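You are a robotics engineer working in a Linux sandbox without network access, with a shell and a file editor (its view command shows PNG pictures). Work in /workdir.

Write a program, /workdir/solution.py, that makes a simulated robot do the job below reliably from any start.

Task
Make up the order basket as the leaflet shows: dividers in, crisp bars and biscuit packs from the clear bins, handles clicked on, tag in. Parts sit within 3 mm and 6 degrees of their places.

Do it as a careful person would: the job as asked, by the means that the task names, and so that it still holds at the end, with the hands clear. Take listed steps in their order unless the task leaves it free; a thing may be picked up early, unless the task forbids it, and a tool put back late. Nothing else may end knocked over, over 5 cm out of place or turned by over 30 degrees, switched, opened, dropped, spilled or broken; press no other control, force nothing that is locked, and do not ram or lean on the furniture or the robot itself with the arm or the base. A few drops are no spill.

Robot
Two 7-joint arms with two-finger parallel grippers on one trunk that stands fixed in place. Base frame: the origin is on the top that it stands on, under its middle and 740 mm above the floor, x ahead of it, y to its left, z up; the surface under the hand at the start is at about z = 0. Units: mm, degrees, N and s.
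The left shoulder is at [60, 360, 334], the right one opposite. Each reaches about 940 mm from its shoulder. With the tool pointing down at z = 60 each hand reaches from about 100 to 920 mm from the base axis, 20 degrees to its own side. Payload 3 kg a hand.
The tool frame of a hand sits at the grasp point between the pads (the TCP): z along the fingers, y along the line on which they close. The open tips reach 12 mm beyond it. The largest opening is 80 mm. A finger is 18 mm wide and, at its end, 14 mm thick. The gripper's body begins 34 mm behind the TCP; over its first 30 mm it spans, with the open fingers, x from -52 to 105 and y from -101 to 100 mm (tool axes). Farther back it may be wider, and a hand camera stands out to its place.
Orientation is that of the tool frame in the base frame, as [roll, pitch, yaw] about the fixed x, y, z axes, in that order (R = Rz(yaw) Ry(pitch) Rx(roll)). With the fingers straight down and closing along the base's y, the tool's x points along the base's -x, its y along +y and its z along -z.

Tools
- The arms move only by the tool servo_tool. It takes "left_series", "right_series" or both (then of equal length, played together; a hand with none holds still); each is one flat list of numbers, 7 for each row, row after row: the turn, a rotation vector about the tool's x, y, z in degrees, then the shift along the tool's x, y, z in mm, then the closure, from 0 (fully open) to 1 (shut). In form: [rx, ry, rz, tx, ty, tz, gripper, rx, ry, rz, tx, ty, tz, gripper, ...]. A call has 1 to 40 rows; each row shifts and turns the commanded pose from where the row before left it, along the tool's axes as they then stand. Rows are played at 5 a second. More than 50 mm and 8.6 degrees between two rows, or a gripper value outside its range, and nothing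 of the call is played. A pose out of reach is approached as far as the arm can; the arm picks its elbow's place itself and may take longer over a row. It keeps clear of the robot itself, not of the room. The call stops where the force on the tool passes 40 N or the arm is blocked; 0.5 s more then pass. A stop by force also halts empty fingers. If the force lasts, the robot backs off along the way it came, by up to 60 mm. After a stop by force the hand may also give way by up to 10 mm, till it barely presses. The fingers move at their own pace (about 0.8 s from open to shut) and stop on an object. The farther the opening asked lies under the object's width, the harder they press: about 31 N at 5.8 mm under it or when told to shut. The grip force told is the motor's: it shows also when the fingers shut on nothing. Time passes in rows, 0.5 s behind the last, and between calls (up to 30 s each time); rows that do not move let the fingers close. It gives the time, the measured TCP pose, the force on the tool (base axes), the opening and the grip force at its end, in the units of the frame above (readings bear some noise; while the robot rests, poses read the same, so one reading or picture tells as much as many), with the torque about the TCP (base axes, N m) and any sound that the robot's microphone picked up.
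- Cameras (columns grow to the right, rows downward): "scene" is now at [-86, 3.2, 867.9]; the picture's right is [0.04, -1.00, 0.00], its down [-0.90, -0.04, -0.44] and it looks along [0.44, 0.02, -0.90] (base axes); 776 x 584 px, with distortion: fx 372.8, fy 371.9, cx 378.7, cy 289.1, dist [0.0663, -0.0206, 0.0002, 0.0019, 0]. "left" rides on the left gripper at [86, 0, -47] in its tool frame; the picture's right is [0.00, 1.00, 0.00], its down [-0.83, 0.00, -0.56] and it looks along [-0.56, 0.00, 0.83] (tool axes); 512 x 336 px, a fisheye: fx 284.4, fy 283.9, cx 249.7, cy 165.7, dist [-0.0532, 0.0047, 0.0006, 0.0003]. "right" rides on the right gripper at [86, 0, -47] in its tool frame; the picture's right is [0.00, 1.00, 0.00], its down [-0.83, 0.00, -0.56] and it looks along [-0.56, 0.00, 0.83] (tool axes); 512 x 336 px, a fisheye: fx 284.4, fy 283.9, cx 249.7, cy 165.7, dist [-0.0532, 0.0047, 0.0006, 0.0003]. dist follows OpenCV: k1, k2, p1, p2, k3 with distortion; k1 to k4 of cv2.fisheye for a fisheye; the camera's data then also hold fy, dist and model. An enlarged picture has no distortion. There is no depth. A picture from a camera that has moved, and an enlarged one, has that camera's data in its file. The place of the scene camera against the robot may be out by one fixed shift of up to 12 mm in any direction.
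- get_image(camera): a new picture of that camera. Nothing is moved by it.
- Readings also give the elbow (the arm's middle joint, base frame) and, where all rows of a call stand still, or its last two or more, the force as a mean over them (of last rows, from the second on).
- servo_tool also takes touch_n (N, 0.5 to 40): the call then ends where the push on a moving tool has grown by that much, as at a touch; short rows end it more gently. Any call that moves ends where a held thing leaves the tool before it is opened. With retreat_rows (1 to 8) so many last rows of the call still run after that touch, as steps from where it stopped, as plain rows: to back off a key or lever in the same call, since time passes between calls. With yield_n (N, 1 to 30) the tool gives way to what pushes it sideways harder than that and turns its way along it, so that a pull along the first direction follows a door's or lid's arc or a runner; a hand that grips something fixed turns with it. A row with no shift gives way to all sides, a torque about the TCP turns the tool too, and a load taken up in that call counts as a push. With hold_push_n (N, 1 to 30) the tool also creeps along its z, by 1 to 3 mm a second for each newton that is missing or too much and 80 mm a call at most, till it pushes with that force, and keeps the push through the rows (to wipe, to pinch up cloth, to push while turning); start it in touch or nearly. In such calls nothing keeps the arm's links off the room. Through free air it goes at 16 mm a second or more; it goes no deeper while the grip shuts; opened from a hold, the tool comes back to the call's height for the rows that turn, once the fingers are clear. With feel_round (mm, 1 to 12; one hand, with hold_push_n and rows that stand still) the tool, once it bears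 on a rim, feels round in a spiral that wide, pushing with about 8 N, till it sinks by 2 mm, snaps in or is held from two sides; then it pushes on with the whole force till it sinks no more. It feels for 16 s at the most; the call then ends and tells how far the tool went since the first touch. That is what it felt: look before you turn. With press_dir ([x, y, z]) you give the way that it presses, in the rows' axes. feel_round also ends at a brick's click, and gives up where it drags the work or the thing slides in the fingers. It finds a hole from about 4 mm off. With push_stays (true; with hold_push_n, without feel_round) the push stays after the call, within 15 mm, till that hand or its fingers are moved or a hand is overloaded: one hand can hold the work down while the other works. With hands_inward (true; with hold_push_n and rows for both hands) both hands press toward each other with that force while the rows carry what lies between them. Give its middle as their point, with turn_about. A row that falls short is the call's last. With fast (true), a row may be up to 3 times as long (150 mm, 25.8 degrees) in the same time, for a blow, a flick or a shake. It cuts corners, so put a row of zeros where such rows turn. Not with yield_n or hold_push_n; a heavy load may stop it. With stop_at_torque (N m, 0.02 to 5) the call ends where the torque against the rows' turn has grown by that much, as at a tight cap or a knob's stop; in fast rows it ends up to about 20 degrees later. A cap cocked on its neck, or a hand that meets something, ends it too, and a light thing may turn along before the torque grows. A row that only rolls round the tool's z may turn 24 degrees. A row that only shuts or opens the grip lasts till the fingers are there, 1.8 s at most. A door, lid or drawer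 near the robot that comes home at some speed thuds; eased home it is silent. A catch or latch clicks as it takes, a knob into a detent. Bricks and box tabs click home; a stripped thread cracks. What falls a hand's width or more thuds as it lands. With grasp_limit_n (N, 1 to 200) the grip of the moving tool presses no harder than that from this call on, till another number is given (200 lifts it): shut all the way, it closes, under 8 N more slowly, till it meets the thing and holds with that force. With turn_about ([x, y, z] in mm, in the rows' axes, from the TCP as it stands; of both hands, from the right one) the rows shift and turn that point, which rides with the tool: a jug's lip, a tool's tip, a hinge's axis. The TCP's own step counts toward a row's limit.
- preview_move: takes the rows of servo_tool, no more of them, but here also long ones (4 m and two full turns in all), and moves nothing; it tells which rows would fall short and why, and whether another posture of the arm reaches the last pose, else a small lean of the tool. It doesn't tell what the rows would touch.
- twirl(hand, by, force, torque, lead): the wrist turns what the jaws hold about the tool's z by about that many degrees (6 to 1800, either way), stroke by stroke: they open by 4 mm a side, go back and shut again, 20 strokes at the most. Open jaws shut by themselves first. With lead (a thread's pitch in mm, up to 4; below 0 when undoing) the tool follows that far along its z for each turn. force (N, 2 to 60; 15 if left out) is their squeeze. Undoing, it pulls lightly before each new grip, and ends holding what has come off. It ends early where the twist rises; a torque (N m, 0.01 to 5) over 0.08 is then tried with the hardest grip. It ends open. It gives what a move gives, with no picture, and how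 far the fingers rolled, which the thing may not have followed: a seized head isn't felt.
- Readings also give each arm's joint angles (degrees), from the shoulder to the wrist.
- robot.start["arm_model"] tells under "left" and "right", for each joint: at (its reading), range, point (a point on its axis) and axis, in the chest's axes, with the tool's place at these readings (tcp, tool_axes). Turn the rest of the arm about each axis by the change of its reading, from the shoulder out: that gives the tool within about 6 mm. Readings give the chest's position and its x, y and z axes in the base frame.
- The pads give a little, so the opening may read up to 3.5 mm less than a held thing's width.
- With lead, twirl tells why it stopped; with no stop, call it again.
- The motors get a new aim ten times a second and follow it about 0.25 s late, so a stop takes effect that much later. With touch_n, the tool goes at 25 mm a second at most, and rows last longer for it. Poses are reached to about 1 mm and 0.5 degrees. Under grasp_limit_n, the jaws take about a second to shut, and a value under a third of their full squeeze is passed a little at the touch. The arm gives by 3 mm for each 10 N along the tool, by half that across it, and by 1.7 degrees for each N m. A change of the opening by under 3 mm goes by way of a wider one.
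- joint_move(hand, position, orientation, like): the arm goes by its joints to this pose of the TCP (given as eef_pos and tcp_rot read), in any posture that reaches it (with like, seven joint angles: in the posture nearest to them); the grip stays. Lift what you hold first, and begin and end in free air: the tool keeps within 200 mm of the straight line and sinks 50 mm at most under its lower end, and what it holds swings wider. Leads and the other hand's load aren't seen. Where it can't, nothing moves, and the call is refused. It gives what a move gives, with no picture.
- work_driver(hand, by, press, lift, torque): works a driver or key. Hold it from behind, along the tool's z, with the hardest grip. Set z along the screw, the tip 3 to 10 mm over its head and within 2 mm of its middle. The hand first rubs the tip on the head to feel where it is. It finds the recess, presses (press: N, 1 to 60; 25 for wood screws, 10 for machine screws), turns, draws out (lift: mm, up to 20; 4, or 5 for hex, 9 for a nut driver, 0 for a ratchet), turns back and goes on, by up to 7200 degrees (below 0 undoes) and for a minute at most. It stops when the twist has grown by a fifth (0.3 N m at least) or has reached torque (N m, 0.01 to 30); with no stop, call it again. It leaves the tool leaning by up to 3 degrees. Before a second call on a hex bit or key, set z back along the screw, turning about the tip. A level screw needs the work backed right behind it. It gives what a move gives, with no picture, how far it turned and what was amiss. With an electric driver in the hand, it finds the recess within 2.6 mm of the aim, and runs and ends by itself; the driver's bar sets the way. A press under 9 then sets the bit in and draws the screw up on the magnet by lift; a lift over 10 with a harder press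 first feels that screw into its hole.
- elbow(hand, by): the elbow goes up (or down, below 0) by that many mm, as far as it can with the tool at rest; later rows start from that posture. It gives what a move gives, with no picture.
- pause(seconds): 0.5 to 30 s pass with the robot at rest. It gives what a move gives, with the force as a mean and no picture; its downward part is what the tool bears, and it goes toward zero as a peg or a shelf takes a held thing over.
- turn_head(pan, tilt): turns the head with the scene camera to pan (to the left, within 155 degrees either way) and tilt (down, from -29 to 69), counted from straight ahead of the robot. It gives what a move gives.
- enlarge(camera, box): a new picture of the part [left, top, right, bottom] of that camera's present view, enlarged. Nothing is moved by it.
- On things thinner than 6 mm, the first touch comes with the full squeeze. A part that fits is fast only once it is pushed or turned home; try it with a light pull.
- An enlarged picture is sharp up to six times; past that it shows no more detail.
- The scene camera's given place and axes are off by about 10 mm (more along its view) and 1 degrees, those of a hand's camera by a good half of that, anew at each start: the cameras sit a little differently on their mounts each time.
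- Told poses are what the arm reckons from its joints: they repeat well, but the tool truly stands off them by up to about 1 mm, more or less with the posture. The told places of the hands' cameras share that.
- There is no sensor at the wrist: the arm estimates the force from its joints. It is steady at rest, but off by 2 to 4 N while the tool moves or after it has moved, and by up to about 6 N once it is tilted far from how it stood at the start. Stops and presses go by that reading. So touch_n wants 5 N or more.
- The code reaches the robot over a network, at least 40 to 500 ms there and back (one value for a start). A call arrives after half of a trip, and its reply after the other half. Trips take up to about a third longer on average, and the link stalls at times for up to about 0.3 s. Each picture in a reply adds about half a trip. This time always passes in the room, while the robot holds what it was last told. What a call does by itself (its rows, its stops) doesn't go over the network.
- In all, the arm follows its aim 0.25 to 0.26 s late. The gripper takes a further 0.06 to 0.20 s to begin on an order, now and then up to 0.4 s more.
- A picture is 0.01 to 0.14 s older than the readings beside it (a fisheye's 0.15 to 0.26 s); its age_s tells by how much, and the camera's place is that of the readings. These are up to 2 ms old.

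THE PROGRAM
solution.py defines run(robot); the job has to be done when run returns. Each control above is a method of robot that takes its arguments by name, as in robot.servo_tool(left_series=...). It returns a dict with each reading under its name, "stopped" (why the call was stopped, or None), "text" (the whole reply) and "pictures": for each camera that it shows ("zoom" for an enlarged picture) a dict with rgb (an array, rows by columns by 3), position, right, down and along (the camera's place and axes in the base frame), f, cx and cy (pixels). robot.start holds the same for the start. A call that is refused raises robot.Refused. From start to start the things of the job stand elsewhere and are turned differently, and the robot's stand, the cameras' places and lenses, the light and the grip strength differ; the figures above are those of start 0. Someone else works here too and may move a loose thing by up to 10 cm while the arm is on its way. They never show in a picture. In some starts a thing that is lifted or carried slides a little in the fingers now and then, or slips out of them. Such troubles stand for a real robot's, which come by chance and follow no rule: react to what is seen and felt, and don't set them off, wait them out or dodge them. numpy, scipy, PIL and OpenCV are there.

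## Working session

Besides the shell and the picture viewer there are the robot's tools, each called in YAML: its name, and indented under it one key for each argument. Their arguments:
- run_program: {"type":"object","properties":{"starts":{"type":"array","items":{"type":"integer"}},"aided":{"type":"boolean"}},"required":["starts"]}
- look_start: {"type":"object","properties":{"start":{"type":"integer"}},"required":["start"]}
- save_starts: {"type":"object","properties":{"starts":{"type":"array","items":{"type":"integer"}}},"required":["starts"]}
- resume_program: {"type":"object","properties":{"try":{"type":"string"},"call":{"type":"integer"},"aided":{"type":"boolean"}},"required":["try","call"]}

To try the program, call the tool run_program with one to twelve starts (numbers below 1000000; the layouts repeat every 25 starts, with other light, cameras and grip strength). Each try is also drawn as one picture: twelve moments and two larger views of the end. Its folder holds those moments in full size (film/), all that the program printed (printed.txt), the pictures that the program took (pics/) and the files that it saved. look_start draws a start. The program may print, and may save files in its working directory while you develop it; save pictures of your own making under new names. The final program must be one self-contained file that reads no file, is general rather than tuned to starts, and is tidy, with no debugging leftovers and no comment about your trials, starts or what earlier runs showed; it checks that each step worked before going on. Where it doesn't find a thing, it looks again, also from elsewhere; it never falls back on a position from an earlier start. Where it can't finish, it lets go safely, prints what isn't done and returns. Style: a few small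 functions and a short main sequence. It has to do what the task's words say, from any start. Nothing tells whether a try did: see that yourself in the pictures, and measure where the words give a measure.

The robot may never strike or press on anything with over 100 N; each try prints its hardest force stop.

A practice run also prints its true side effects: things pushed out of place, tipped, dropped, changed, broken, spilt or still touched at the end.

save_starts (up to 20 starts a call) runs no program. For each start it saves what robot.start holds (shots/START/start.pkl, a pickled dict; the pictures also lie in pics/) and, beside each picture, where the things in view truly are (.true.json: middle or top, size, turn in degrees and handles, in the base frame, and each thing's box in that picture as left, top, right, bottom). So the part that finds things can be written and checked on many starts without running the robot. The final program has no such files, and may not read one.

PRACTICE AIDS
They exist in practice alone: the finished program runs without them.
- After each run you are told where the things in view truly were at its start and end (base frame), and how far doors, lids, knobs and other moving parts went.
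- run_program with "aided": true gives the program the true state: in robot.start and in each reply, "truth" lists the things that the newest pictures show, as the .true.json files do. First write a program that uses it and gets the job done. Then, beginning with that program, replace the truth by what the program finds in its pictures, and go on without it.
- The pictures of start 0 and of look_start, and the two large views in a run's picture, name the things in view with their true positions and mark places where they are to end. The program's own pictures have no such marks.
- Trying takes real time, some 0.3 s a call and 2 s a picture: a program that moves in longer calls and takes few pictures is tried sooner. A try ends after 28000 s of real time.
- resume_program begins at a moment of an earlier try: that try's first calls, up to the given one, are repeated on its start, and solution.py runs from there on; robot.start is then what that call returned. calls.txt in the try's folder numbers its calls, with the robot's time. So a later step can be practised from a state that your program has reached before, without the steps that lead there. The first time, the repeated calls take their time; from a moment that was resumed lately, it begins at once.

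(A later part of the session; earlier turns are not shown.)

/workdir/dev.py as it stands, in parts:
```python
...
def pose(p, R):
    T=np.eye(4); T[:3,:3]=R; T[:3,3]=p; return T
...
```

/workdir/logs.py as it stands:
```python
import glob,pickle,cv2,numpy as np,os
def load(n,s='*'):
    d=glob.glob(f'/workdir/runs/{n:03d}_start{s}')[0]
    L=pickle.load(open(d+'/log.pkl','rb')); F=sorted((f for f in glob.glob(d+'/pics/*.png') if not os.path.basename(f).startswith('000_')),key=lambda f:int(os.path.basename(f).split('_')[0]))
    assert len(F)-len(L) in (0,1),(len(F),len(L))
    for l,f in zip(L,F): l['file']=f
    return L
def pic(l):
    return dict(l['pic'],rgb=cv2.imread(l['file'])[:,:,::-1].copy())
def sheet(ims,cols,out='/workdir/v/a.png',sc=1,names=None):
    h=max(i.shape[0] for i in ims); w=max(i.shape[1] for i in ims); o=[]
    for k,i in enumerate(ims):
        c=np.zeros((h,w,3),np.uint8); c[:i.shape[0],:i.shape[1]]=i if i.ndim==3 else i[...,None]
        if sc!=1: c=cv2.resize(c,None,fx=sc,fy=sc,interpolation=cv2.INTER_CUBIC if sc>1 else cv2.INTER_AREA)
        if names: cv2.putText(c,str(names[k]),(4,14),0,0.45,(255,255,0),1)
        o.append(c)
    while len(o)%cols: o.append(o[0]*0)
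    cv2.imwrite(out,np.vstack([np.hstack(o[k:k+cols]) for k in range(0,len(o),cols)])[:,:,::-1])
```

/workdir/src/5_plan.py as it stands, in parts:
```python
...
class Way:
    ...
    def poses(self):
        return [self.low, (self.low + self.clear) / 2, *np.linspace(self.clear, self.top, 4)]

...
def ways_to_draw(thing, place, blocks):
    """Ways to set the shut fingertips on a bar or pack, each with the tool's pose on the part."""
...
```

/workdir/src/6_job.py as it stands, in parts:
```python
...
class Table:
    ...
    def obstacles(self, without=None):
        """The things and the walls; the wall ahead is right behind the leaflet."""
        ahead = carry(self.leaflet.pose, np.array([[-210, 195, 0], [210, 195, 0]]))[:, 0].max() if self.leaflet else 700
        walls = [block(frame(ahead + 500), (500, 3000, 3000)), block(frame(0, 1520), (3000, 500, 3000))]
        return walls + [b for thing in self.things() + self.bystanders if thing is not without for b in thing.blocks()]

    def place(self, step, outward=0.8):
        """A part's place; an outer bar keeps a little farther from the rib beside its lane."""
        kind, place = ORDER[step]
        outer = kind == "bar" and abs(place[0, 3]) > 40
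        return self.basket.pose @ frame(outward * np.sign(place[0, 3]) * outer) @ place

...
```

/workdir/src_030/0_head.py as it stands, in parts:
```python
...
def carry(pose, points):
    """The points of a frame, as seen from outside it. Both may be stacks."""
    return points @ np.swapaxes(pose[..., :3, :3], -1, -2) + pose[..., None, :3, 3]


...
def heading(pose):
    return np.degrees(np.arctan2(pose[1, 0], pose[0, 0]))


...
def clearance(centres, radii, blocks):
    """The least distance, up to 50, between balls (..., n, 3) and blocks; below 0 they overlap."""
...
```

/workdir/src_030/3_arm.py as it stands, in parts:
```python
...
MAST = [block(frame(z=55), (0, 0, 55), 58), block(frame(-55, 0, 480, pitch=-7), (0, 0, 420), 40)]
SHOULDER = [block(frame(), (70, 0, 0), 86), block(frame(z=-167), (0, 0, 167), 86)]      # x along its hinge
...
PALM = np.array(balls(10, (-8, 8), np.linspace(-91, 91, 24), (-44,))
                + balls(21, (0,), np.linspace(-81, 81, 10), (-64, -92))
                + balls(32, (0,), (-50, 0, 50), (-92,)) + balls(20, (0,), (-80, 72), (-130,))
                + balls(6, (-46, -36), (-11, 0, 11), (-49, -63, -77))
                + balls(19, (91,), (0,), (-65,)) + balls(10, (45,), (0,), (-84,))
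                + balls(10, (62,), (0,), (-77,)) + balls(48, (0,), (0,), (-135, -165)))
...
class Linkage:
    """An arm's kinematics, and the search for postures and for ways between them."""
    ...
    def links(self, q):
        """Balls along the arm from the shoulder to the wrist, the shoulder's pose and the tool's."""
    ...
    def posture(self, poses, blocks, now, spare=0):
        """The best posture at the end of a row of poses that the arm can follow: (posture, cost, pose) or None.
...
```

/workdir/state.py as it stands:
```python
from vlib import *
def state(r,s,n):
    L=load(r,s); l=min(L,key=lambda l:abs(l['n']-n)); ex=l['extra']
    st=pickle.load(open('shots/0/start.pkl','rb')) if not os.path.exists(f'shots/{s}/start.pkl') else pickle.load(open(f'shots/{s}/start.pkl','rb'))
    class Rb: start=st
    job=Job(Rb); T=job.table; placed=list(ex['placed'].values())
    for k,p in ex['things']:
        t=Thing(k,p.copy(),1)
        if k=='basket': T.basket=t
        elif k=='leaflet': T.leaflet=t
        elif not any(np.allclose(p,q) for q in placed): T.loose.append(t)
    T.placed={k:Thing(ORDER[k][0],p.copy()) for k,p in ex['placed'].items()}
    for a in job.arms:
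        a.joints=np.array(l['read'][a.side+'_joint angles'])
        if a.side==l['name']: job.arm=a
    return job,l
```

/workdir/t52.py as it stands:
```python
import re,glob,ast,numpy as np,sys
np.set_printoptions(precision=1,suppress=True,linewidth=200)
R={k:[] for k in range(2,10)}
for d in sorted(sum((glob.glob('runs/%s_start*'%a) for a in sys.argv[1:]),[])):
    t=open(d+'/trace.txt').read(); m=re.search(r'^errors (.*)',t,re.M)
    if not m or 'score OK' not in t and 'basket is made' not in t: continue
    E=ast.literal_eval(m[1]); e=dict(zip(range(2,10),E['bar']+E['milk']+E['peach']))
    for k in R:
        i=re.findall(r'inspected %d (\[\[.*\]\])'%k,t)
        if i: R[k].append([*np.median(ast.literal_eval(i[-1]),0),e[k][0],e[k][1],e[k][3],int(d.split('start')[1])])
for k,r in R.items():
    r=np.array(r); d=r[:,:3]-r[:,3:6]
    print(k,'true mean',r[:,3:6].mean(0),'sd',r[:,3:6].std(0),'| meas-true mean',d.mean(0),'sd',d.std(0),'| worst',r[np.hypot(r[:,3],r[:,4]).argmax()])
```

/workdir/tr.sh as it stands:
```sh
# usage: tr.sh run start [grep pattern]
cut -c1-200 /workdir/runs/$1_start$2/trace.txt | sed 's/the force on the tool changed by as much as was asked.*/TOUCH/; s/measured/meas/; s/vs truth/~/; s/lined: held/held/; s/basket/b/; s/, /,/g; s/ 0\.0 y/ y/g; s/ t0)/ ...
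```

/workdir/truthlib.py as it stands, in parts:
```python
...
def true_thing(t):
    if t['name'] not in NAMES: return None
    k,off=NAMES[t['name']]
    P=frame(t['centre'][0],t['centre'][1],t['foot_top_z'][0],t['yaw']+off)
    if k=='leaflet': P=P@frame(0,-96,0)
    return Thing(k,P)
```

```bash
cd /workdir && sh tr.sh 031 515 | awk '/PICK milk/{c++} c>=1' | head -40 | cut -c1-190; echo; sh tr.sh 031 516 | awk '/PICK bar/{c++} c>=1' | head -40 | cut -c1-190
```

```text
[258 t=567] PICK milk [0.5,-627.3] right cost 9.0 [0.0,30.0] 45 47 (0,0,0)
[261 t=575]   seen (-1.5 0.2 2.0 y1.8)
[267 t=586]   picked 47.1
   REFUSED joint_move {'hand': '','position': [300.6,-527.0,230.2],'orientation': [180.0,-45.0,90.1],'like': [-54.0,-13.4,2.4,150.8,26.7,81.8,24.6]} from [-93.1,-1.7,-47.7,137.0,22.6,
[271 t=589]   held 0.85/0.60/0.58 (-2.0 -0.6 2.0 y0.1) slid [0.0,0.0,-0.2] pitch -0.0 b 0.38/0.73/0.54 (-1.1 0.8 y0.1) fall 48 tilt 0 cam 180/0
[277 t=598]   meas milk True 1.00/0.64/0.63 [-2.9,1.3,0.2] yaw 1.0 ~ (-1.1 1.0 0.2 y1.2) b 0.62/0.82/0.62 (-1.2 0.0 y0.1)
[285 t=617]   drawn r [-122.0,31.0] yaw -99 lean 20 dz 0.1
[286 t=617]   meas milk True 1.00/0.67/0.65 [-1.0,0.3,0.2] yaw 0.8 ~ (0.1 -1.8 0.2 y1.0) b 0.75/0.86/0.73 (0.3 -0.7 y0.2)
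[289 t=629]   bin [260.7,-859.6] -89.6 [([260.0,-860.0],-90.0)]
[296 t=646]   drawn r [261.0,25.0] yaw -92 lean 0 dz 2.5
[296 t=646] ROOM milk [292.5,-806.8] cost 20.6 to [255.9,-832.0]
[296 t=646] PICK milk [255.9,-832.0] right cost 13.4 [0.0,23.0] 30 73 (180,0,0)
[299 t=653]   bin [258.7,-858.6] -89.6 [([260.0,-860.0],-90.0)]
[299 t=653]   seen (-0.5 -0.7 -2.0 y0.5)
[305 t=663]   picked 73.0
[307 t=665]   held 0.62/0.78/0.75 (-1.4 -1.1 1.0 y-0.1 t15) slid [0.8,0.4,3.2] pitch 1.7 b 0.80/0.81/0.69 (-0.7 -1.1 y0.1) fall 61 tilt 15 cam 0/0
[313 t=673]   meas milk False 1.00/0.22/0.19 [0.0,0.0,0.0] yaw -0.0 ~ (-8.2 9.3 y-2.9) b 0.94/0.84/0.72 (-0.3 -1.5 y0.1)
[315 t=675]   meas milk False 1.00/0.22/0.13 [-0.0,0.0,0.0] yaw 0.0 ~ (-8.2 10.1 y-2.8) b 0.80/0.79/0.64 (-0.4 -0.5 y0.2)
[317 t=678]   meas milk True 1.00/0.58/0.55 [7.8,-11.0,0.2] yaw 2.9 ~ (-0.3 -1.0 0.2 y-0.2) b 0.98/0.80/0.71 (0.1 -1.3 y-0.1)
Step 8: the hand finds no way to the milk
[319 t=683]   meas milk True 1.00/0.60/0.59 [8.0,-11.2,0.3] yaw 3.2 ~ (-0.2 -0.7 0.3 y0.3) b 0.98/0.80/0.71 (-0.2 -0.3 y0.1)
Step 8: the hand finds no way to the milk
[321 t=688]   meas milk True 1.00/0.58/0.54 [7.8,-11.1,0.4] yaw 3.3 ~ (-0.1 -0.5 0.4 y0.4) b 0.98/0.81/0.72 (0.1 -0.1 y0.1)
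Step 8: the hand finds no way to the milk
[324 t=695]   meas milk True 1.00/0.66/0.62 [-0.9,0.6,0.3] yaw 1.2 ~ (-0.4 -0.8 0.3 y1.5) b 0.91/0.76/0.69 (-0.4 0.1 y0.3)
[324 t=695]   meas milk True 1.00/0.61/0.59 [8.1,-10.9,0.5] yaw 2.5 ~ (-0.1 -0.3 0.5 y-0.3) b 0.91/0.76/0.69 (-0.4 0.1 y0.3)
[326 t=697]   meas milk True 1.00/0.61/0.53 [-0.8,0.2,0.4] yaw 0.4 ~ (-0.5 -1.3 0.4 y0.6) b 0.98/0.83/0.70 (-0.6 0.2 y0.3)
[326 t=697]   meas milk True 1.00/0.65/0.60 [8.0,-10.9,0.6] yaw 1.8 ~ (-0.3 -0.3 0.6 y-0.9) b 0.98/0.83/0.70 (-0.6 0.2 y0.3)
[326 t=697]   inspected 6 [[-0.9,0.6,1.2],[-0.8,0.2,0.4]] true(-1.0 1.0 y0)
[326 t=697]   inspected 7 [[8.1,-10.9,2.5],[8.0,-10.9,1.8]] true(8.0 -11.0 y3)
Step 8: the hand finds no way to the milk
[329 t=704]   meas milk True 1.00/0.66/0.62 [-0.8,0.8,0.1] yaw 0.5 ~ (-0.7 -0.9 0.1 y0.9) b 0.90/0.78/0.72 (-0.7 0.1 y0.4)
[329 t=704]   meas milk True 1.00/0.62/0.59 [8.0,-10.3,0.2] yaw 3.4 ~ (-0.3 0.0 0.2 y0.8) b 0.90/0.78/0.72 (-0.7 0.1 y0.4)
[331 t=706]   meas milk True 1.00/0.66/0.64 [-0.6,0.9,0.3] yaw 1.2 ~ (-0.0 -0.5 0.3 y1.2) b 0.98/0.85/0.74 (-0.4 -0.6 y-0.0)
[331 t=706]   meas milk True 1.00/0.65/0.60 [8.0,-11.2,0.2] yaw 1.7 ~ (-0.5 -0.7 0.2 y-1.3) b 0.98/0.85/0.74 (-0.4 -0.6 y-0.0)
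[331 t=706]   inspected 6 [[-0.8,0.8,0.5],[-0.6,0.9,1.2]] true(-1.0 1.0 y0)
[331 t=706]   inspected 7 [[8.0,-10.3,3.4],[8.0,-11.2,1.7]] true(8.0 -11.0 y3)
Step 8: the hand finds no way to the milk
[334 t=713]   meas milk True 1.00/0.66/0.64 [-0.8,0.7,0.1] yaw 0.6 ~ (-0.9 -1.1 0.1 y1.0) b 0.90/0.76/0.69 (-0.9 0.1 y0.4)
[334 t=713]   meas milk True 1.00/0.64/0.60 [8.1,-10.5,0.1] yaw 2.8 ~ (-0.5 -0.2 0.1 y0.2) b 0.90/0.76/0.69 (-0.9 0.1 y0.4)

[89 t=217] PICK bar [350.0,153.0] right cost 13.4 [-45.0,27.0] 0 30 (180,0,0)
[94 t=256]   bin [264.5,0.5] -89.7 []
[94 t=256]   seen (-2.4 0.3 2.0 y0.3)
Step 3: there is no room for the hand
[95 t=259] PICK bar [347.7,152.7] right cost 14.2 [45.0,27.0] 15 30 (0,0,0)
[99 t=297]   bin [263.4,0.0] -89.9 []
[99 t=297]   seen (-0.8 0.1 2.0 y0.0)
[105 t=310]   picked 29.7
[108 t=316]   held 0.43/0.89/0.85 (-1.8 -1.0 -0.3 y-1.0 t30) slid [-3.1,-0.3,-3.1] pitch 0.9 b 0.94/0.84/0.76 (-1.0 -0.5 y0.0) fall 8 tilt 30 cam 180/-1
[114 t=330]   meas bar True 1.00/0.77/0.73 [-5.2,1.8,-0.1] yaw 0.9 ~ (-1.7 1.1 -0.1 y-0.2) b 1.00/0.89/0.78 (-1.1 -0.6 y-0.0)
   REFUSED joint_move {'hand': '','position': [306.0,-287.6,175.0],'orientation': [180.0,0.1,138.8],'like': [59.5,35.4,11.7,92.0,-8.5,53.4,32.9]} from [47.3,12.1,12.9,92.2,-14.9,66.8
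   REFUSED joint_move {'hand': '','position': [306.0,-287.6,175.0],'orientation': [180.0,0.1,138.8],'like': [59.5,35.4,11.7,92.0,-8.5,53.4,32.9]} from [51.0,24.1,15.1,91.8,-13.1,60.8
   REFUSED joint_move {'hand': '','position': [306.0,-287.6,175.0],'orientation': [180.0,0.1,138.8],'like': [59.5,35.4,11.7,92.0,-8.5,53.4,32.9]} from [54.6,29.8,14.1,91.9,-11.2,57.3
Step 3: the move was refused: it found no way there; nothing moved
[134 t=372]   meas bar True 1.00/0.77/0.76 [-4.5,1.9,-0.3] yaw 1.9 ~ (-0.2 1.2 -0.3 y0.9) b 0.91/0.87/0.80 (-1.2 0.2 y0.0)
[141 t=391]   low hover 174.9 [56.0,36.0,16.0,92.0,-12.0,54.0,-144.0]
[146 t=402]   drawn l [-52.0,30.0] yaw 52 lean 0 dz 0.2
[153 t=417]   meas bar True 1.00/0.84/0.76 [0.5,1.1,-0.1] yaw -0.5 ~ (0.4 1.3 -0.1 y-0.5) b 0.92/0.88/0.81 (-1.2 -0.1 y-0.0)
[153 t=417] PICK bar [262.8,28.0] right cost 13.1 [-45.0,27.0] 15 30 (180,0,0)
[156 t=444]   bin [264.1,0.0] -90.0 [([265.0,0.0],-90.0)]
[156 t=444]   seen (0.6 0.1 -2.0 y0.0)
[162 t=456]   picked 29.7
   REFUSED joint_move {'hand': '','position': [456.6,-254.3,266.1],'orientation': [-154.6,33.9,-112.8],'like': [41.9,-23.7,-13.8,160.9,94.2,-5.8,-128.5]} from [53.3,-20.2,0.0,158.0,38
   REFUSED joint_move {'hand': '','position': [296.7,-396.8,195.2],'orientation': [180.0,15.0,178.0],'like': [31.1,-27.2,-27.9,164.1,149.5,-28.4,-148.2]} from [38.8,-23.4,-10.5,161.1,
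[169 t=468]   low hover 195.2 [32.0,-28.0,-28.0,164.0,148.0,-29.0,-147.0]
[170 t=468]   held 0.89/0.95/0.83 (1.3 0.5 -0.2 y-0.5 t30) slid [-1.7,0.0,1.2] pitch 0.7 b 0.55/0.83/0.77 (-2.1 -0.1 y-0.1) fall 34 tilt 24 cam 0/1
[176 t=479]   meas bar True 0.76/0.97/0.92 [9.3,1.9,-0.0] yaw 0.1 ~ (0.5 0.6 -0.0 y0.5) b 0.65/0.80/0.75 (-1.1 0.7 y0.5)
[179 t=489]   low hover 122.0 [-82.0,11.0,84.0,155.0,154.0,-26.0,-12.0]
[184 t=499]   drawn r [47.0,26.0] yaw 130 lean 0 dz 0.0
[185 t=499]   meas bar True 1.00/0.65/0.60 [-1.6,1.4,-0.2] yaw -0.2 ~ (-0.7 0.1 -0.2 y0.2) b 0.43/0.95/0.94 (-0.7 0.3 y0.5)
[185 t=499] PICK bar [264.1,-29.0] right cost 4.9 [0.0,28.0] 0 30 (0,0,0)
[192 t=524]   bin [265.2,0.9] -89.8 [([265.0,0.0],-90.0)]
[192 t=524]   seen (-0.5 -0.4 -2.0 y-0.3)
[198 t=537]   picked 29.6
[201 t=544]   held 1.00/0.69/0.56 (-0.1 0.8 0.1 y0.0 t30) slid [0.4,0.1,2.2] pitch -0.6 b 0.64/0.82/0.78 (0.1 -0.3 y0.6) fall 4 tilt 30 cam 0/0
[207 t=558]   meas bar True 0.84/0.77/0.74 [-1.4,-0.5,0.1] yaw -0.0 ~ (0.1 0.6 0.1 y0.6) b 0.71/0.82/0.77 (-0.3 -0.2 y0.7)
Step 6: the bar cannot be looked at
Step 6: the bar cannot be looked at
Step 6: the bar cannot be looked at
Step 6: the bar cannot be looked at
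```

```bash
cd /workdir && sh tr.sh 031 501 | awk '/PICK peach/{c++} c>=1' | head -32 | cut -c1-190; echo; sh tr.sh 031 513 | awk '/PICK bar/{c++} c>=4' | head -30 | cut -c1-190; echo; sh tr.sh 031 500 'inspected [2345]|drawn' | head -20
```

```text
[371 t=826] PICK peach [631.1,-298.4] right cost 4.2 [0.0,30.0] 0 47 (0,0,0)
[376 t=838]   seen (2.3 0.4 2.0 y0.1)
[382 t=850]   picked 47.2
[385 t=856]   held 1.00/0.85/0.77 (2.3 0.1 0.2 y0.3 t2) slid [-0.3,0.1,-4.8] pitch -0.2 b 0.41/0.93/0.91 (0.1 -0.4 y0.1) fall 42 tilt 0 cam 0/0
[391 t=865]   meas peach True 1.00/0.73/0.67 [-4.5,3.0,0.3] yaw -7.9 ~ (1.4 -0.2 0.3 y1.2) b 0.96/0.84/0.76 (-0.0 -0.7 y0.1)
[399 t=884]   drawn r [114.0,38.0] yaw -8 lean 0 dz -0.0
[400 t=884]   meas peach True 1.00/0.78/0.68 [-0.4,-0.1,0.5] yaw 0.4 ~ (1.0 -0.5 0.5 y1.5) b 0.75/0.90/0.89 (-0.5 -0.7 y0.2)
[446 t=958] stock ['right','left'] pos(261,702)0.14 boa(476,786)0.35 bas(273,115)0.00 lea(565,46)0.31 han(476,461)4.75 han(458,-254)3.52 tag(488,116)3.04 barB(296,486)4.17 pacB(315,-230)2.97
Step 10: no peach was found within reach
[452 t=1005]   bin [316.5,-231.6] -91.3 [([315.0,-231.0],-91.0)]
   REFUSED joint_move {'hand': '','position': [101.1,-194.9,230.0],'orientation': [180.0,0.0,67.3],'like': [71.3,8.9,14.7,123.6,-3.1,47.9,-24.7]} from [26.6,3.9,52.3,135.1,-4.8,42.7,
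   REFUSED joint_move {'hand': '','position': [101.1,-194.9,230.0],'orientation': [180.0,0.0,67.3],'like': [71.3,8.9,14.7,123.6,-3.1,47.9,-24.7]} from [49.1,6.4,33.3,129.3,-3.7,45.6,
   REFUSED joint_move {'hand': '','position': [101.1,-194.9,230.0],'orientation': [180.0,0.0,67.3],'like': [71.3,8.9,14.7,123.6,-3.1,47.9,-24.7]} from [58.6,7.8,25.7,126.4,-3.8,46.8,
Step 10: the move was refused: it found no way there; nothing moved
[460 t=1014] PICK peach [101.1,-194.9] left cost 6.1 [0.0,30.0] 0 47 (180,0,0)
   REFUSED joint_move {'hand': '','position': [101.1,-194.9,230.0],'orientation': [180.0,0.0,107.3],'like': [79.4,8.7,6.5,123.6,-1.3,47.8,14.0]} from [58.5,7.7,25.8,126.4,-3.8,46.9,
   REFUSED joint_move {'hand': '','position': [101.1,-194.9,230.0],'orientation': [180.0,0.0,107.3],'like': [79.4,8.7,6.5,123.6,-1.3,47.8,14.0]} from [67.3,8.1,17.7,125.3,-2.5,47.0,
   REFUSED joint_move {'hand': '','position': [101.1,-194.9,230.0],'orientation': [180.0,0.0,107.3],'like': [79.4,8.7,6.5,123.6,-1.3,47.8,14.0]} from [68.2,8.6,17.3,124.6,-2.8,47.1,
Step 10: the move was refused: it found no way there; nothing moved
[473 t=1041]   bin [317.0,-230.5] -91.2 [([315.0,-231.0],-91.0)]
   REFUSED joint_move {'hand': '','position': [101.7,-194.8,230.0],'orientation': [180.0,0.0,87.7],'like': [93.1,8.7,-7.6,123.6,1.5,47.8,-7.7]} from [72.9,1.7,5.8,136.1,-0.5,42.5,-5
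   REFUSED joint_move {'hand': '','position': [101.7,-194.8,230.0],'orientation': [180.0,0.0,87.7],'like': [93.1,8.7,-7.6,123.6,1.5,47.8,-7.7]} from [83.1,5.1,-1.0,130.0,0.5,45.1,-2
   REFUSED joint_move {'hand': '','position': [101.7,-194.8,230.0],'orientation': [180.0,0.0,87.7],'like': [93.1,8.7,-7.6,123.6,1.5,47.8,-7.7]} from [84.1,6.8,-0.3,126.8,0.4,46.5,-1
Step 10: the move was refused: it found no way there; nothing moved
[486 t=1075]   bin [316.7,-230.6] -91.0 [([315.0,-231.0],-91.0)]
   REFUSED joint_move {'hand': '','position': [98.8,-187.4,176.3],'orientation': [180.0,0.0,47.2],'like': [92.9,12.9,-6.9,127.1,2.4,40.2,-48.5]} from [79.2,1.6,-0.6,136.1,-0.3,42.5,
   REFUSED joint_move {'hand': '','position': [98.8,-187.4,176.3],'orientation': [180.0,0.0,47.2],'like': [92.9,12.9,-6.9,127.1,2.4,40.2,-48.5]} from [80.7,7.1,1.6,131.6,0.1,41.4,-4
   REFUSED joint_move {'hand': '','position': [98.8,-187.4,176.3],'orientation': [180.0,0.0,47.2],'like': [92.9,12.9,-6.9,127.1,2.4,40.2,-48.5]} from [81.6,9.9,2.5,129.4,-0.2,40.7,-
Step 10: the move was refused: it found no way there; nothing moved
   [494 servo_tool t=1088] {'left hand out of reach,approached as far as the arm can': 'row 1 (row 1: the arm would meet the other arm; short by 13.0 mm and 0.0 degrees)'}
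[499 t=1115]   bin [316.6,-230.8] -91.2 [([315.0,-231.0],-91.0)]
[507 t=1142]   drawn l [300.0,-167.0] yaw -163 lean 0 dz -1.8

[211 t=478] PICK bar [323.3,-99.9] right cost 5.0 [0.0,28.0] 0 30 (0,0,0)
[214 t=490]   bin [321.9,-37.7] -89.1 [([322.0,-39.0],-89.0)]
[214 t=490]   seen (-0.5 -0.7 -2.0 y-0.6)
[220 t=500]   picked 29.7
[223 t=505]   held 0.94/0.75/0.73 (-0.7 0.3 0.8 y-0.2 t30) slid [0.1,-0.0,3.5] pitch -0.7 b 0.61/0.80/0.77 (0.7 -0.5 y0.1) fall 6 tilt 30 cam 0/0
[229 t=516]   meas bar True 0.84/0.65/0.56 [-3.9,-3.0,0.0] yaw -0.7 ~ (-3.2 -3.6 -5.0 y-0.3 t24) b 0.70/0.81/0.78 (-1.1 -0.2 y0.4)
[234 t=529]   low hover 122.0 [-103.0,16.0,100.0,161.0,144.0,-27.0,9.0]
[239 t=536]   drawn r [22.0,13.0] yaw 129 lean 0 dz 9.7
[240 t=536]   meas bar True 1.00/0.52/0.44 [-3.2,-3.5,0.3] yaw -0.6 ~ (-3.0 -5.0 -4.7 y-1.3 t23) b 0.47/0.98/0.97 (1.1 -1.3 y-0.7)
[247 t=552]   low hover 123.1 [-67.0,-8.0,34.0,164.0,-144.0,-17.0,-69.0]
[252 t=560]   drawn r [20.0,37.0] yaw 109 lean 10 dz 8.7
[253 t=560]   meas bar True 0.84/0.52/0.52 [-3.2,-2.8,0.1] yaw 2.9 ~ (-4.0 -3.1 -4.9 y2.3 t23) b 0.62/0.97/0.96 (-0.2 -1.3 y-0.6)
[255 t=566]   low hover 123.0 [-43.0,-3.0,11.0,161.0,-151.0,-19.0,-84.0]
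[260 t=574]   drawn r [15.0,36.0] yaw 133 lean 10 dz 9.6
[261 t=574]   meas bar True 1.00/0.47/0.45 [-1.9,-4.3,0.2] yaw -0.6 ~ (-2.0 -5.7 -4.8 y-1.0 t23) b 0.47/0.98/0.96 (0.4 0.1 y-0.3)
[265 t=588]   low hover 122.1 [69.0,17.0,-96.0,160.0,-142.0,-28.0,96.0]
[270 t=595]   drawn r [23.0,15.0] yaw -51 lean 0 dz 9.6
[271 t=595]   meas bar True 0.92/0.49/0.47 [18.8,1.1,-0.2] yaw -0.7 ~ (18.3 3.1 -5.2 y-1.3 t22) b 0.53/0.81/0.75 (-1.6 -0.7 y-0.6)
[275 t=606]   low hover 122.8 [-51.0,-5.0,26.0,160.0,-155.0,-16.0,-50.0]
[280 t=615]   drawn r [16.0,42.0] yaw 109 lean 10 dz 9.7
Step 6: the bar stays askew
   [281 servo_tool t=616] {'right hand out of reach,approached as far as the arm can': 'row 6 (row 6: joint 5,6 at its end (1 is at the shoulder); short by 17.0 mm and 0.0 degrees)'}
[282 t=616]   meas bar True 1.00/0.84/0.83 [-3.2,-2.8,-0.0] yaw 0.4 ~ (-1.3 -0.7 -0.0 y0.7) b 0.90/0.81/0.77 (-0.2 0.0 y-0.7)
[285 t=628]   low hover 122.9 [29.0,5.0,-56.0,158.0,-162.0,-30.0,-166.0]
[290 t=635]   drawn r [21.0,-25.0] yaw -130 lean 10 dz 0.3
[291 t=635]   meas bar True 1.00/0.69/0.66 [3.1,-0.1,-0.2] yaw 0.2 ~ (0.5 -0.5 -0.2 y0.6) b 0.44/0.93/0.92 (-0.2 -0.0 y-0.6)
[298 t=654]   low hover 122.8 [-59.0,3.0,65.0,160.0,161.0,-28.0,-199.0]
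[303 t=661]   drawn r [21.0,-34.0] yaw -30 lean 10 dz 0.4
[304 t=661]   meas bar True 1.00/0.67/0.64 [-2.1,2.1,0.4] yaw 0.1 ~ (-2.1 0.8 0.4 y0.1) b 0.46/0.95/0.89 (-0.1 -1.7 y-1.0)
[306 t=670]   low hover 122.3 [-89.0,14.0,85.0,155.0,148.0,-27.0,-157.0]

[141 t=333]   drawn r [-55.0,20.0] yaw 29 lean 0 dz 0.8
[149 t=350]   drawn r [-47.0,32.0] yaw -130 lean 0 dz 0.4
[182 t=431]   drawn r [54.0,22.0] yaw 151 lean 0 dz 0.2
[214 t=509]   drawn l [-20.0,-32.0] yaw -169 lean 0 dz 0.6
[227 t=560]   drawn l [-426.0,51.0] yaw -49 lean 0 dz 2.6
[258 t=632]   drawn r [18.0,-31.0] yaw 151 lean 0 dz 0.2
[265 t=645]   inspected 2 [[-1.2,0.0,0.1],[-1.1,-0.1,-0.4]] true(-1.0 0.8 y-1)
[265 t=645]   inspected 3 [[-1.5,0.8,-0.3],[-1.8,0.4,-0.5]] true(-1.0 0.2 y-1)
[265 t=645]   inspected 4 [[-1.7,-0.1,-0.5],[-1.9,-0.0,1.0]] true(-1.3 0.3 y-1)
[265 t=645]   inspected 5 [[-0.2,-0.5,0.9],[0.2,-1.3,-0.2]] true(-0.7 -0.2 y0)
[273 t=663]   drawn r [53.0,15.0] yaw -30 lean 0 dz 0.2
[282 t=683]   drawn r [-19.0,-36.0] yaw -170 lean 0 dz 0.3
[289 t=698]   inspected 2 [[-1.2,-0.0,0.2],[-1.0,-0.5,-1.4]] true(-1.0 0.8 y-1)
[289 t=698]   inspected 3 [[0.3,-0.6,-0.2],[0.1,-1.4,-1.1]] true(-0.0 -1.8 y0)
[289 t=698]   inspected 4 [[1.1,0.0,0.8],[1.0,0.3,-1.3]] true(1.7 0.2 y-1)
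[289 t=698]   inspected 5 [[-0.3,-0.6,1.7],[0.1,-1.5,-0.1]] true(-0.7 -0.2 y0)
[305 t=739]   drawn r [68.0,-209.0] yaw -46 lean 30 dz -1.8
[341 t=821]   drawn l [331.0,-13.0] yaw 87 lean 0 dz 2.6
[370 t=893]   drawn r [-117.0,-38.0] yaw -175 lean 0 dz 0.2
[466 t=1181]   drawn l [406.0,-99.0] yaw -33 lean 30 dz 1.9
```

```bash
cd /workdir && cat crop.py show.py | head -40; rm -f v/a.png; python3 show.py 31:513:223 31:513:229 31:513:240 31:513:271; python3 - <<'EOF'
from vlib import *
L=load(31,513)
for l in L:
    if 220<l['n']<284:
        B=[true_thing(t).pose for t in l['truth'] if 'order basket' in t['name']]
        if B: print(l['n'],[( (inv(B[0])@[*t['centre'],1])[:3].round(1).tolist(),t['yaw'],t['tilt']) for t in l['truth'] if t['name']=='crisp bar'])
st=pickle.load(open('shots/0/start.pkl','rb')); print(st['arm_model']['left']['range'])
print([t for t in L[-30]['truth'] if t['name']=='crisp bar'][:1])
EOF
```

```text
import sys
from vlib import *
ims=[];names=[]
u=float(sys.argv[1])
for a in sys.argv[2:]:
    r,s,n=map(int,a.split(':')); L=load(r,s); l=min(L,key=lambda l:abs(l['n']-n))
    v=mkview(l); B=[p for k,p in l['extra']['things'] if k=='basket'][0]
    c=v.pixels(inv(v.pose)@B,np.array([[u,0,20.]]))[0].astype(int); im=np.pad(pic(l)['rgb'],((100,100),(100,100),(0,0)))
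    ims.append(cv2.resize(im[c[1]:c[1]+200,c[0]:c[0]+200],None,fx=2.3,fy=2.3,interpolation=cv2.INTER_CUBIC)); names.append('%d:%d'%(s,l['n']))
sheet(ims,3,names=names)
import sys
from logs import *
ims=[];names=[]
for a in sys.argv[1:]:
    r,s,n=map(int,a.split(':')); L=load(r,s); l=min(L,key=lambda l:abs(l['n']-n)); ims.append(pic(l)['rgb']); names.append('%d:%d'%(s,l['n']))
sheet(ims,2,names=names,sc=1.4 if len(ims)<=4 else 1.2)
223 [([55.4, 1.2, 18.0], -108.0, 0), ([-57.6, -0.8, 18.0], 73.0, 0), ([-20.2, 0.8, 18.0], -108.0, 0), ([19.8, 62.1, 234.0], 72.0, 30)]
229 [([56.3, 1.5, 18.0], -108.0, 0), ([-57.6, -0.8, 18.0], 73.0, 0), ([-20.2, 0.8, 18.0], -108.0, 0), ([17.1, -0.8, 23.0], 72.0, 24)]
240 [([56.6, -0.5, 18.0], -108.0, 0), ([-56.3, -0.5, 18.0], 73.0, 0), ([-19.3, 1.4, 18.0], -108.0, 0), ([18.3, -1.7, 23.0], 73.0, 23)]
253 [([56.3, 0.5, 18.0], -108.0, 0), ([-57.6, 0.2, 18.0], 74.0, 0), ([-20.2, 1.1, 18.0], -108.0, 0), ([18.0, -0.8, 23.0], 73.0, 23)]
261 [([56.3, 0.5, 18.0], -108.0, 0), ([-56.6, 0.5, 18.0], 74.0, 0), ([-20.5, 2.1, 18.0], -108.0, 0), ([17.7, 0.2, 23.0], 73.0, 23)]
271 [([56.3, 0.5, 18.0], -108.0, 0), ([-56.6, 0.5, 18.0], 74.0, 0), ([-20.2, 1.1, 18.0], -108.0, 0), ([19.0, -0.5, 23.0], 73.0, 22)]
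282 [([56.3, 0.5, 18.0], -108.0, 0), ([-56.6, 0.5, 18.0], 74.0, 0), ([-20.2, 1.1, 18.0], -108.0, 0), ([20.5, -2.1, 18.0], 72.0, 0)]
[[-164.0, 164.0], [-99.0, 99.0], [-164.0, 164.0], [6.0, 174.0], [-164.0, 164.0], [-33.0, 179.0], [-209.0, 119.0]]
[{'name': 'crisp bar', 'centre': [258.0, -442.0, 18.0], 'size': [30.0, 125.0, 28.0], 'yaw': -108.0, 'tilt': 0, 'foot_top_z': [4.0, 32.0]}]
```

View /workdir/v/a.png

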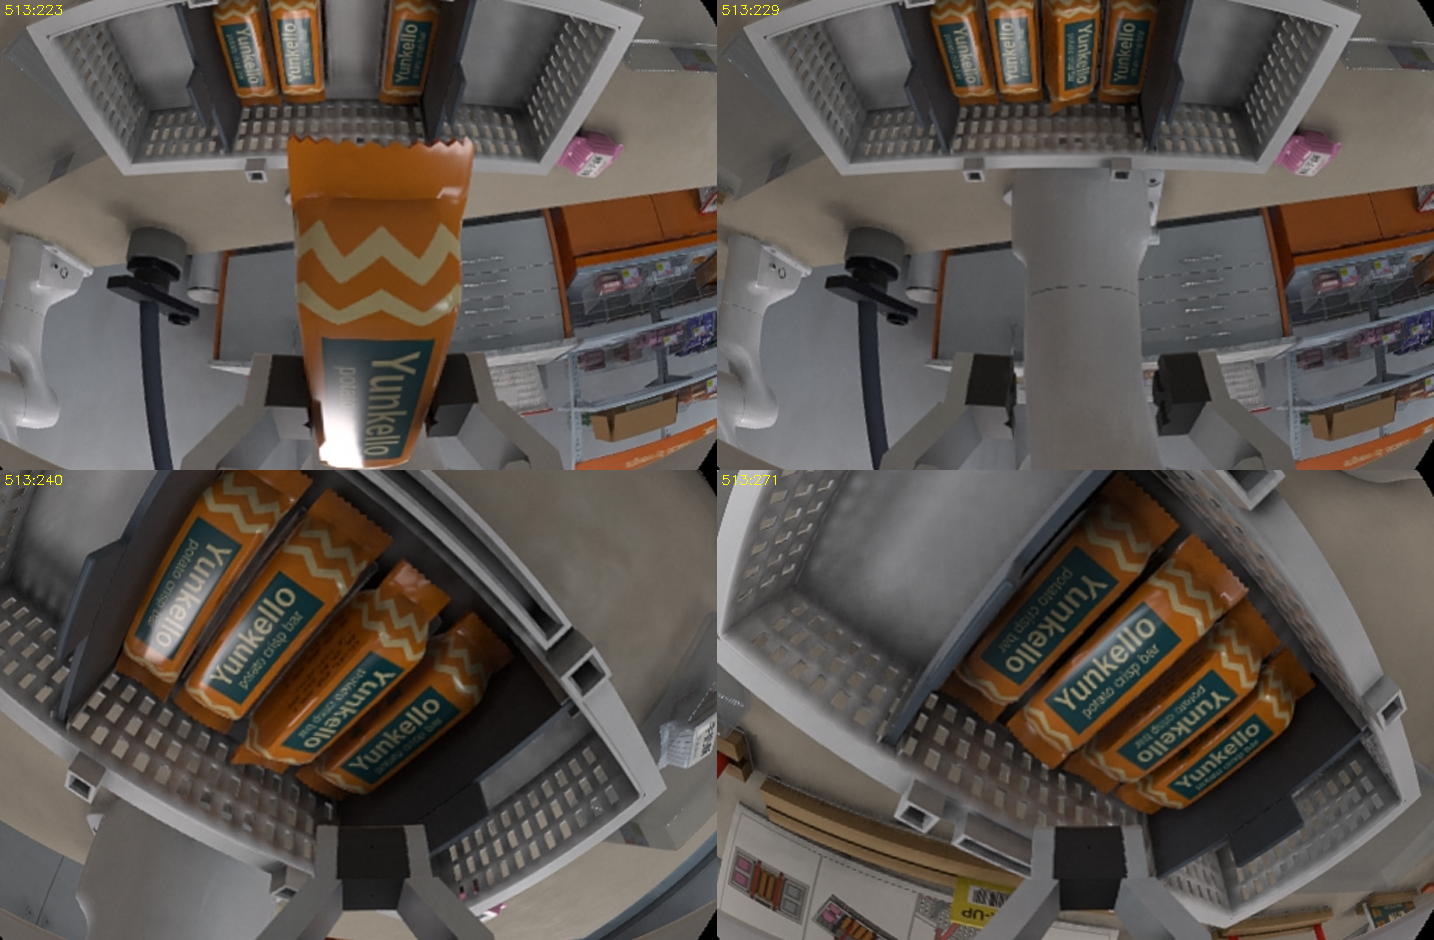

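```bash
cd /workdir && cat > t53.py <<'EOF'
from state import *
job,l=state(31,515,319); T=job.table; th=T.placed[7]; pl=T.place(7); blocks=T.obstacles(th)
print(th.pose[:3,3],heading(th.pose),pl[:3,3])
W=list(ways_to_draw(th,pl,blocks)); print(len(W))
for a in job.arms:
    ok=[];why={}
    for w,tool in W[:400]:
        k=0
        for n in range(1,7):
            if a.linkage.posture(w.poses()[:n],blocks,a.joints): k=n
            else: break
        why[k]=why.get(k,0)+1
    print(a.side,why)
print(sorted({(round(heading(w.low)),round(np.degrees(np.arccos(-w.low[2,2]-1e-9)))) for w,t in W}))
EOF
OMP_NUM_THREADS=1 python3 t53.py; grep -h "REFUSED" runs/031_start516/trace.txt | head -3; grep -h "REFUSED" runs/031_start505/trace.txt | head -5
```

```text
[ 221.03 -427.78    4.16] -87.20092970747767 [ 232.04 -420.01    4.  ]
163
right {2: 29, 3: 52, 0: 77, 1: 5}
left {0: 163}
[(-167, 0), (-127, 10), (-127, 20), (-107, 20), (-87, 0), (-67, 0), (-67, 10), (-47, 0), (-47, 10), (-27, 0), (-27, 10), (-7, 0), (-7, 10), (13, 0), (13, 10), (73, 10), (73, 20), (93, 0), (93, 10), (113, 0), (113, 10), (133, 0), (133, 10), (153, 10), (153, 20), (173, 10), (173, 20)]
   REFUSED joint_move {'hand': '', 'position': [306.0, -287.6, 175.0], 'orientation': [180.0, 0.1, 138.8], 'like': [59.5, 35.4, 11.7, 92.0, -8.5, 53.4, 32.9]} from [47.3, 12.1, 12.9, 92.2, -14.9, 66.8, 17.3] it found no way there; nothing moved
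   REFUSED joint_move {'hand': '', 'position': [306.0, -287.6, 175.0], 'orientation': [180.0, 0.1, 138.8], 'like': [59.5, 35.4, 11.7, 92.0, -8.5, 53.4, 32.9]} from [51.0, 24.1, 15.1, 91.8, -13.1, 60.8, 26.0] it found no way there; nothing moved
   REFUSED joint_move {'hand': '', 'position': [306.0, -287.6, 175.0], 'orientation': [180.0, 0.1, 138.8], 'like': [59.5, 35.4, 11.7, 92.0, -8.5, 53.4, 32.9]} from [54.6, 29.8, 14.1, 91.9, -11.2, 57.3, 29.4] it found no way there; nothing moved
   REFUSED joint_move {'hand': '', 'position': [275.5, -69.5, 257.6], 'orientation': [-163.1, -37.8, -146.8], 'like': [-29.1, -4.3, 83.6, 129.7, -0.1, 91.5, 13.9]} from [-34.3, 36.8, 128.0, 127.6, -28.6, 78.7, 22.6] it found no way there; nothing moved
   REFUSED joint_move {'hand': '', 'position': [275.5, -69.5, 257.6], 'orientation': [-163.1, -37.8, -146.8], 'like': [-29.1, -4.3, 83.6, 129.7, -0.1, 91.5, 13.9]} from [-30.3, 17.5, 104.7, 128.6, -15.5, 85.3, 19.1] it found no way there; nothing moved
   REFUSED joint_move {'hand': '', 'position': [493.3, -146.7, 839.7], 'orientation': [147.0, -52.9, 8.0], 'like': [29.6, 13.3, 33.3, 50.9, -34.4, 63.6, -130.7]} from [-10.2, -12.1, -26.8, 60.0, -18.5, 102.6, -18.4] it found no way there; nothing moved
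   REFUSED joint_move {'hand': '', 'position': [285.0, 123.8, 233.9], 'orientation': [-180.0, -45.0, -91.3], 'like': [68.8, 30.8, 2.0, 89.5, -13.8, 103.0, -15.5]} from [32.3, 12.0, -22.9, 114.6, 0.8, 93.8, 4.3] it found no way there; nothing moved
   REFUSED joint_move {'hand': '', 'position': [285.0, 123.8, 233.9], 'orientation': [-180.0, -45.0, -91.3], 'like': [68.8, 30.8, 2.0, 89.5, -13.8, 103.0, -15.5]} from [51.5, 21.6, -11.5, 102.0, -6.1, 98.4, -5.9] it found no way there; nothing moved
```

```bash
cd /workdir && cat > t54.py <<'EOF'
from vlib import *
import re,glob,collections
st=pickle.load(open('shots/0/start.pkl','rb')); LK={s:Linkage(st,s) for s in('left','right')}
def parts(side,q):
    L=LK[side]; q=np.array([q],float); c,sw,tool=L.links(q); P=carry(tool,PALM[:,:3])
    o=L.others[2:]
    return np.array([clearance(c,L.LINK_RADII,o)[0],clearance(P,PALM[:,3],o)[0],clearance(c,L.LINK_RADII,MAST)[0],clearance(P,PALM[:,3],MAST)[0],clearance(carry(inv(sw),np.concatenate([c[:,5:],P],1)),np.r_[L.LINK_RADII[5:],PALM[:,3]],SHOULDER)[0]]),tool[0]
print('links-other palm-other links-mast palm-mast own')
for d in sorted(glob.glob('runs/02[4-9]_start*')+glob.glob('runs/03*_start*')):
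    if not os.path.exists(d+'/trace.txt'): continue
    C=collections.Counter(re.findall(r"REFUSED joint_move.*'position': (\[.*?\]).*'like': (\[.*?\])",open(d+'/trace.txt').read()))
    for (p,q),n in C.items():
        if n>=3:
            p,q=eval(p),eval(q); side=min(LK,key=lambda s:norm(parts(s,q)[1][:3,3]-p))
            print(d[5:],side,p,np.round(q),parts(side,q)[0].round())
acc=[]
for d in sorted(glob.glob('runs/02[6-9]_start*')+glob.glob('runs/03*_start*')):
    n,s=map(int,re.findall(r'\d+',d))
    try: L=load(n,s)
    except: continue
    for l in L:
        if l['name'] in LK:
            q=l['read'][l['name']+'_joint angles']; r,t=parts(l['name'],q)
            if r[:4].min()<50: acc.append((*r,*t[:3,3],s))
A=np.array(acc)
for k in range(4): print(k,np.unique(A[:,k].round())[:14],len(A[A[:,k]<30]))
print(A[A[:,:2].min(1)<45].round())
EOF
OMP_NUM_THREADS=1 python3 t54.py
```

```text
links-other palm-other links-mast palm-mast own
030_start417 left [316.6, -345.7, 175.4] [  41.   50.   41.   81.  -43.   55. -129.] [10. 11. 50. 50. 50.]
030_start424 right [226.4, 181.2, 341.5] [72. 16.  2. 94. -0. 91.  0.] [43. 31. 50. 50. 50.]
031_start501 left [101.1, -194.9, 230.0] [ 71.   9.  15. 124.  -3.  48. -25.] [11. 13. 40. 50. 50.]
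031_start501 left [101.1, -194.9, 230.0] [ 79.   9.   6. 124.  -1.  48.  14.] [11. 14. 40. 50. 50.]
031_start501 left [101.7, -194.8, 230.0] [ 93.   9.  -8. 124.   2.  48.  -8.] [11. 13. 42. 50. 50.]
031_start501 left [98.8, -187.4, 176.3] [ 93.  13.  -7. 127.   2.  40. -48.] [18. 11. 30. 50. 50.]
031_start505 right [285.0, 123.8, 233.9] [ 69.  31.   2.  90. -14. 103. -16.] [30. 49. 50. 50. 50.]
031_start516 left [306.0, -287.6, 175.0] [60. 35. 12. 92. -8. 53. 33.] [15.  9. 50. 50. 50.]
0 [10. 17. 22. 24. 25. 28. 30. 31. 32. 33. 34. 35. 36. 37.] 10
1 [ 8.  9. 11. 12. 13. 14. 15. 16. 17. 18. 19. 20. 21. 22.] 40
2 [-6.  1. 10. 11. 12. 14. 15. 16. 17. 20. 21. 23. 25. 26.] 27
3 [10. 15. 16. 18. 27. 28. 32. 45. 49. 50.] 7
[[  50.   34.   50. ...  190.  341.  201.]
 [  50.   35.   50. ... -195.  317.  214.]
 [  50.   26.   50. ... -208.  317.  302.]
 ...
 [  35.   24.   50. ... -189.  229.  522.]
 [  50.   31.   50. ... -215.  193.  522.]
 [  50.   36.   50. ... -352.  230.  522.]]
```

```bash
cd /workdir && cat > t55.py <<'EOF'
import glob,re,sys,numpy as np
np.set_printoptions(precision=1,suppress=True,linewidth=170)
for run in sys.argv[1:]:
    E=[eval(re.search(r'errors (.*)',open(f).read())[1]) for f in sorted(glob.glob('runs/%s_*/printed.txt'%run)) if 'errors' in open(f).read()]
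    B=np.array([e['bar'] for e in E]); out=np.r_[B[:,0,1],-B[:,1,1]]; out=out[abs(out)<6]; inn=np.r_[B[:,2,1],-B[:,3,1]]; inn=inn[abs(inn)<6]
    print(run,'outer outward',np.sort(out),'mean %.2f sd %.2f'%(out.mean(),out.std())); print('  inner outward %.2f sd %.2f'%(inn.mean(),inn.std()), 'along sd %.2f'%B[:,:,0][abs(B[:,:,0])<6].std())
    P=np.array([e['milk']+e['peach'] for e in E]).reshape(-1,4); P=P[np.hypot(P[:,0],P[:,1])<6]; print('  packs',np.sort(np.hypot(P[:,0],P[:,1]))[-12:],P.mean(0),P.std(0))
EOF
python3 t55.py 030 031; OMP_NUM_THREADS=1 python3 t52.py 31 2>&1 | tail -12; python3 t47.py 2>&1 | cut -c1-250 | tail -14
```

```text
Traceback (most recent call last):
  File "/workdir/t52.py", line 12, in <module>
    r=np.array(r); d=r[:,:3]-r[:,3:6]
                     ~^^^^^^
IndexError: too many indices for array: array is 1-dimensional, but 2 were indexed
outer tilt 12.0 n 24 fall 26.0 grip 45.0 along [-7, -4, -4, -3, -1, -1, 0, 0, 0, 0, 0, 1, 1, 1, 2, 2, 3, 3, 4, 4, 5, 5, 5, 8] across 1.7±1.7 tilted [[23.0, 131.0], [24.0, 305.0]]
outer tilt 18.0 n 34 fall 20.0 grip 45.0 along [-3, -3, -2, -1, -1, 1, 1, 1, 2, 2, 2, 2, 2, 3, 3, 3, 3, 4, 5, 5, 5, 5, 5, 6, 6, 6, 6, 6, 7, 7, 8, 8, 8, 9] across 1.5±1.3 tilted [[90.0, 417.0]]
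outer tilt 24.0 n 7 fall 1.0 grip 45.0 along [-105, -3, 3, 3, 5, 7, 10] across 16.6±38.5 tilted [[90.0, 115.0]]
outer tilt 30.0 n 16 fall -13.0 grip 45.0 along [-7, -1, 1, 1, 1, 2, 2, 3, 3, 4, 4, 5, 5, 5, 6, 7] across 1.4±1.3 tilted []
inner tilt 0.0 n 1 fall 12.0 grip 45.0 along [1] across 1.2±0.0 tilted []
inner tilt 6.0 n 6 fall 6.0 grip 41.0 along [-3, -2, -1, -1, 1, 2] across -0.6±1.1 tilted []
inner tilt 12.0 n 38 fall -1.0 grip 42.0 along [-10, -7, -7, -7, -7, -7, -7, -7, -6, -6, -6, -6, -6, -5, -5, -5, -5, -5, -5, -5, -5, -5, -5, -4, -3, -3, -2, -2, -2, -2, -2, -1, -1, -1, -1, -1, 0, 1] across -0.2±1.1 tilted []
inner tilt 18.0 n 9 fall 1.0 grip 39.0 along [-10, -9, -8, -8, -8, -7, -5, -3, -1] across 0.2±0.7 tilted []
inner tilt 24.0 n 8 fall -1.0 grip 45.0 along [-9, -9, -8, -5, -5, -4, -3, 2] across -0.3±0.9 tilted []
inner tilt 30.0 n 8 fall -18.0 grip 15.0 along [-2, -1, 1, 2, 3, 3, 4, 5] across -0.1±1.1 tilted [[24.0, 513.0]]Traceback (most recent call last):
  File "/workdir/t55.py", line 5, in <module>
    B=np.array([e['bar'] for e in E]); out=np.r_[B[:,0,1],-B[:,1,1]]; out=out[abs(out)<6]; inn=np.r_[B[:,2,1],-B[:,3,1]]; inn=inn[abs(inn)<6]
                                                 ~^^^^^^^
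IndexError: too many indices for array: array is 1-dimensional, but 3 were indexed
```

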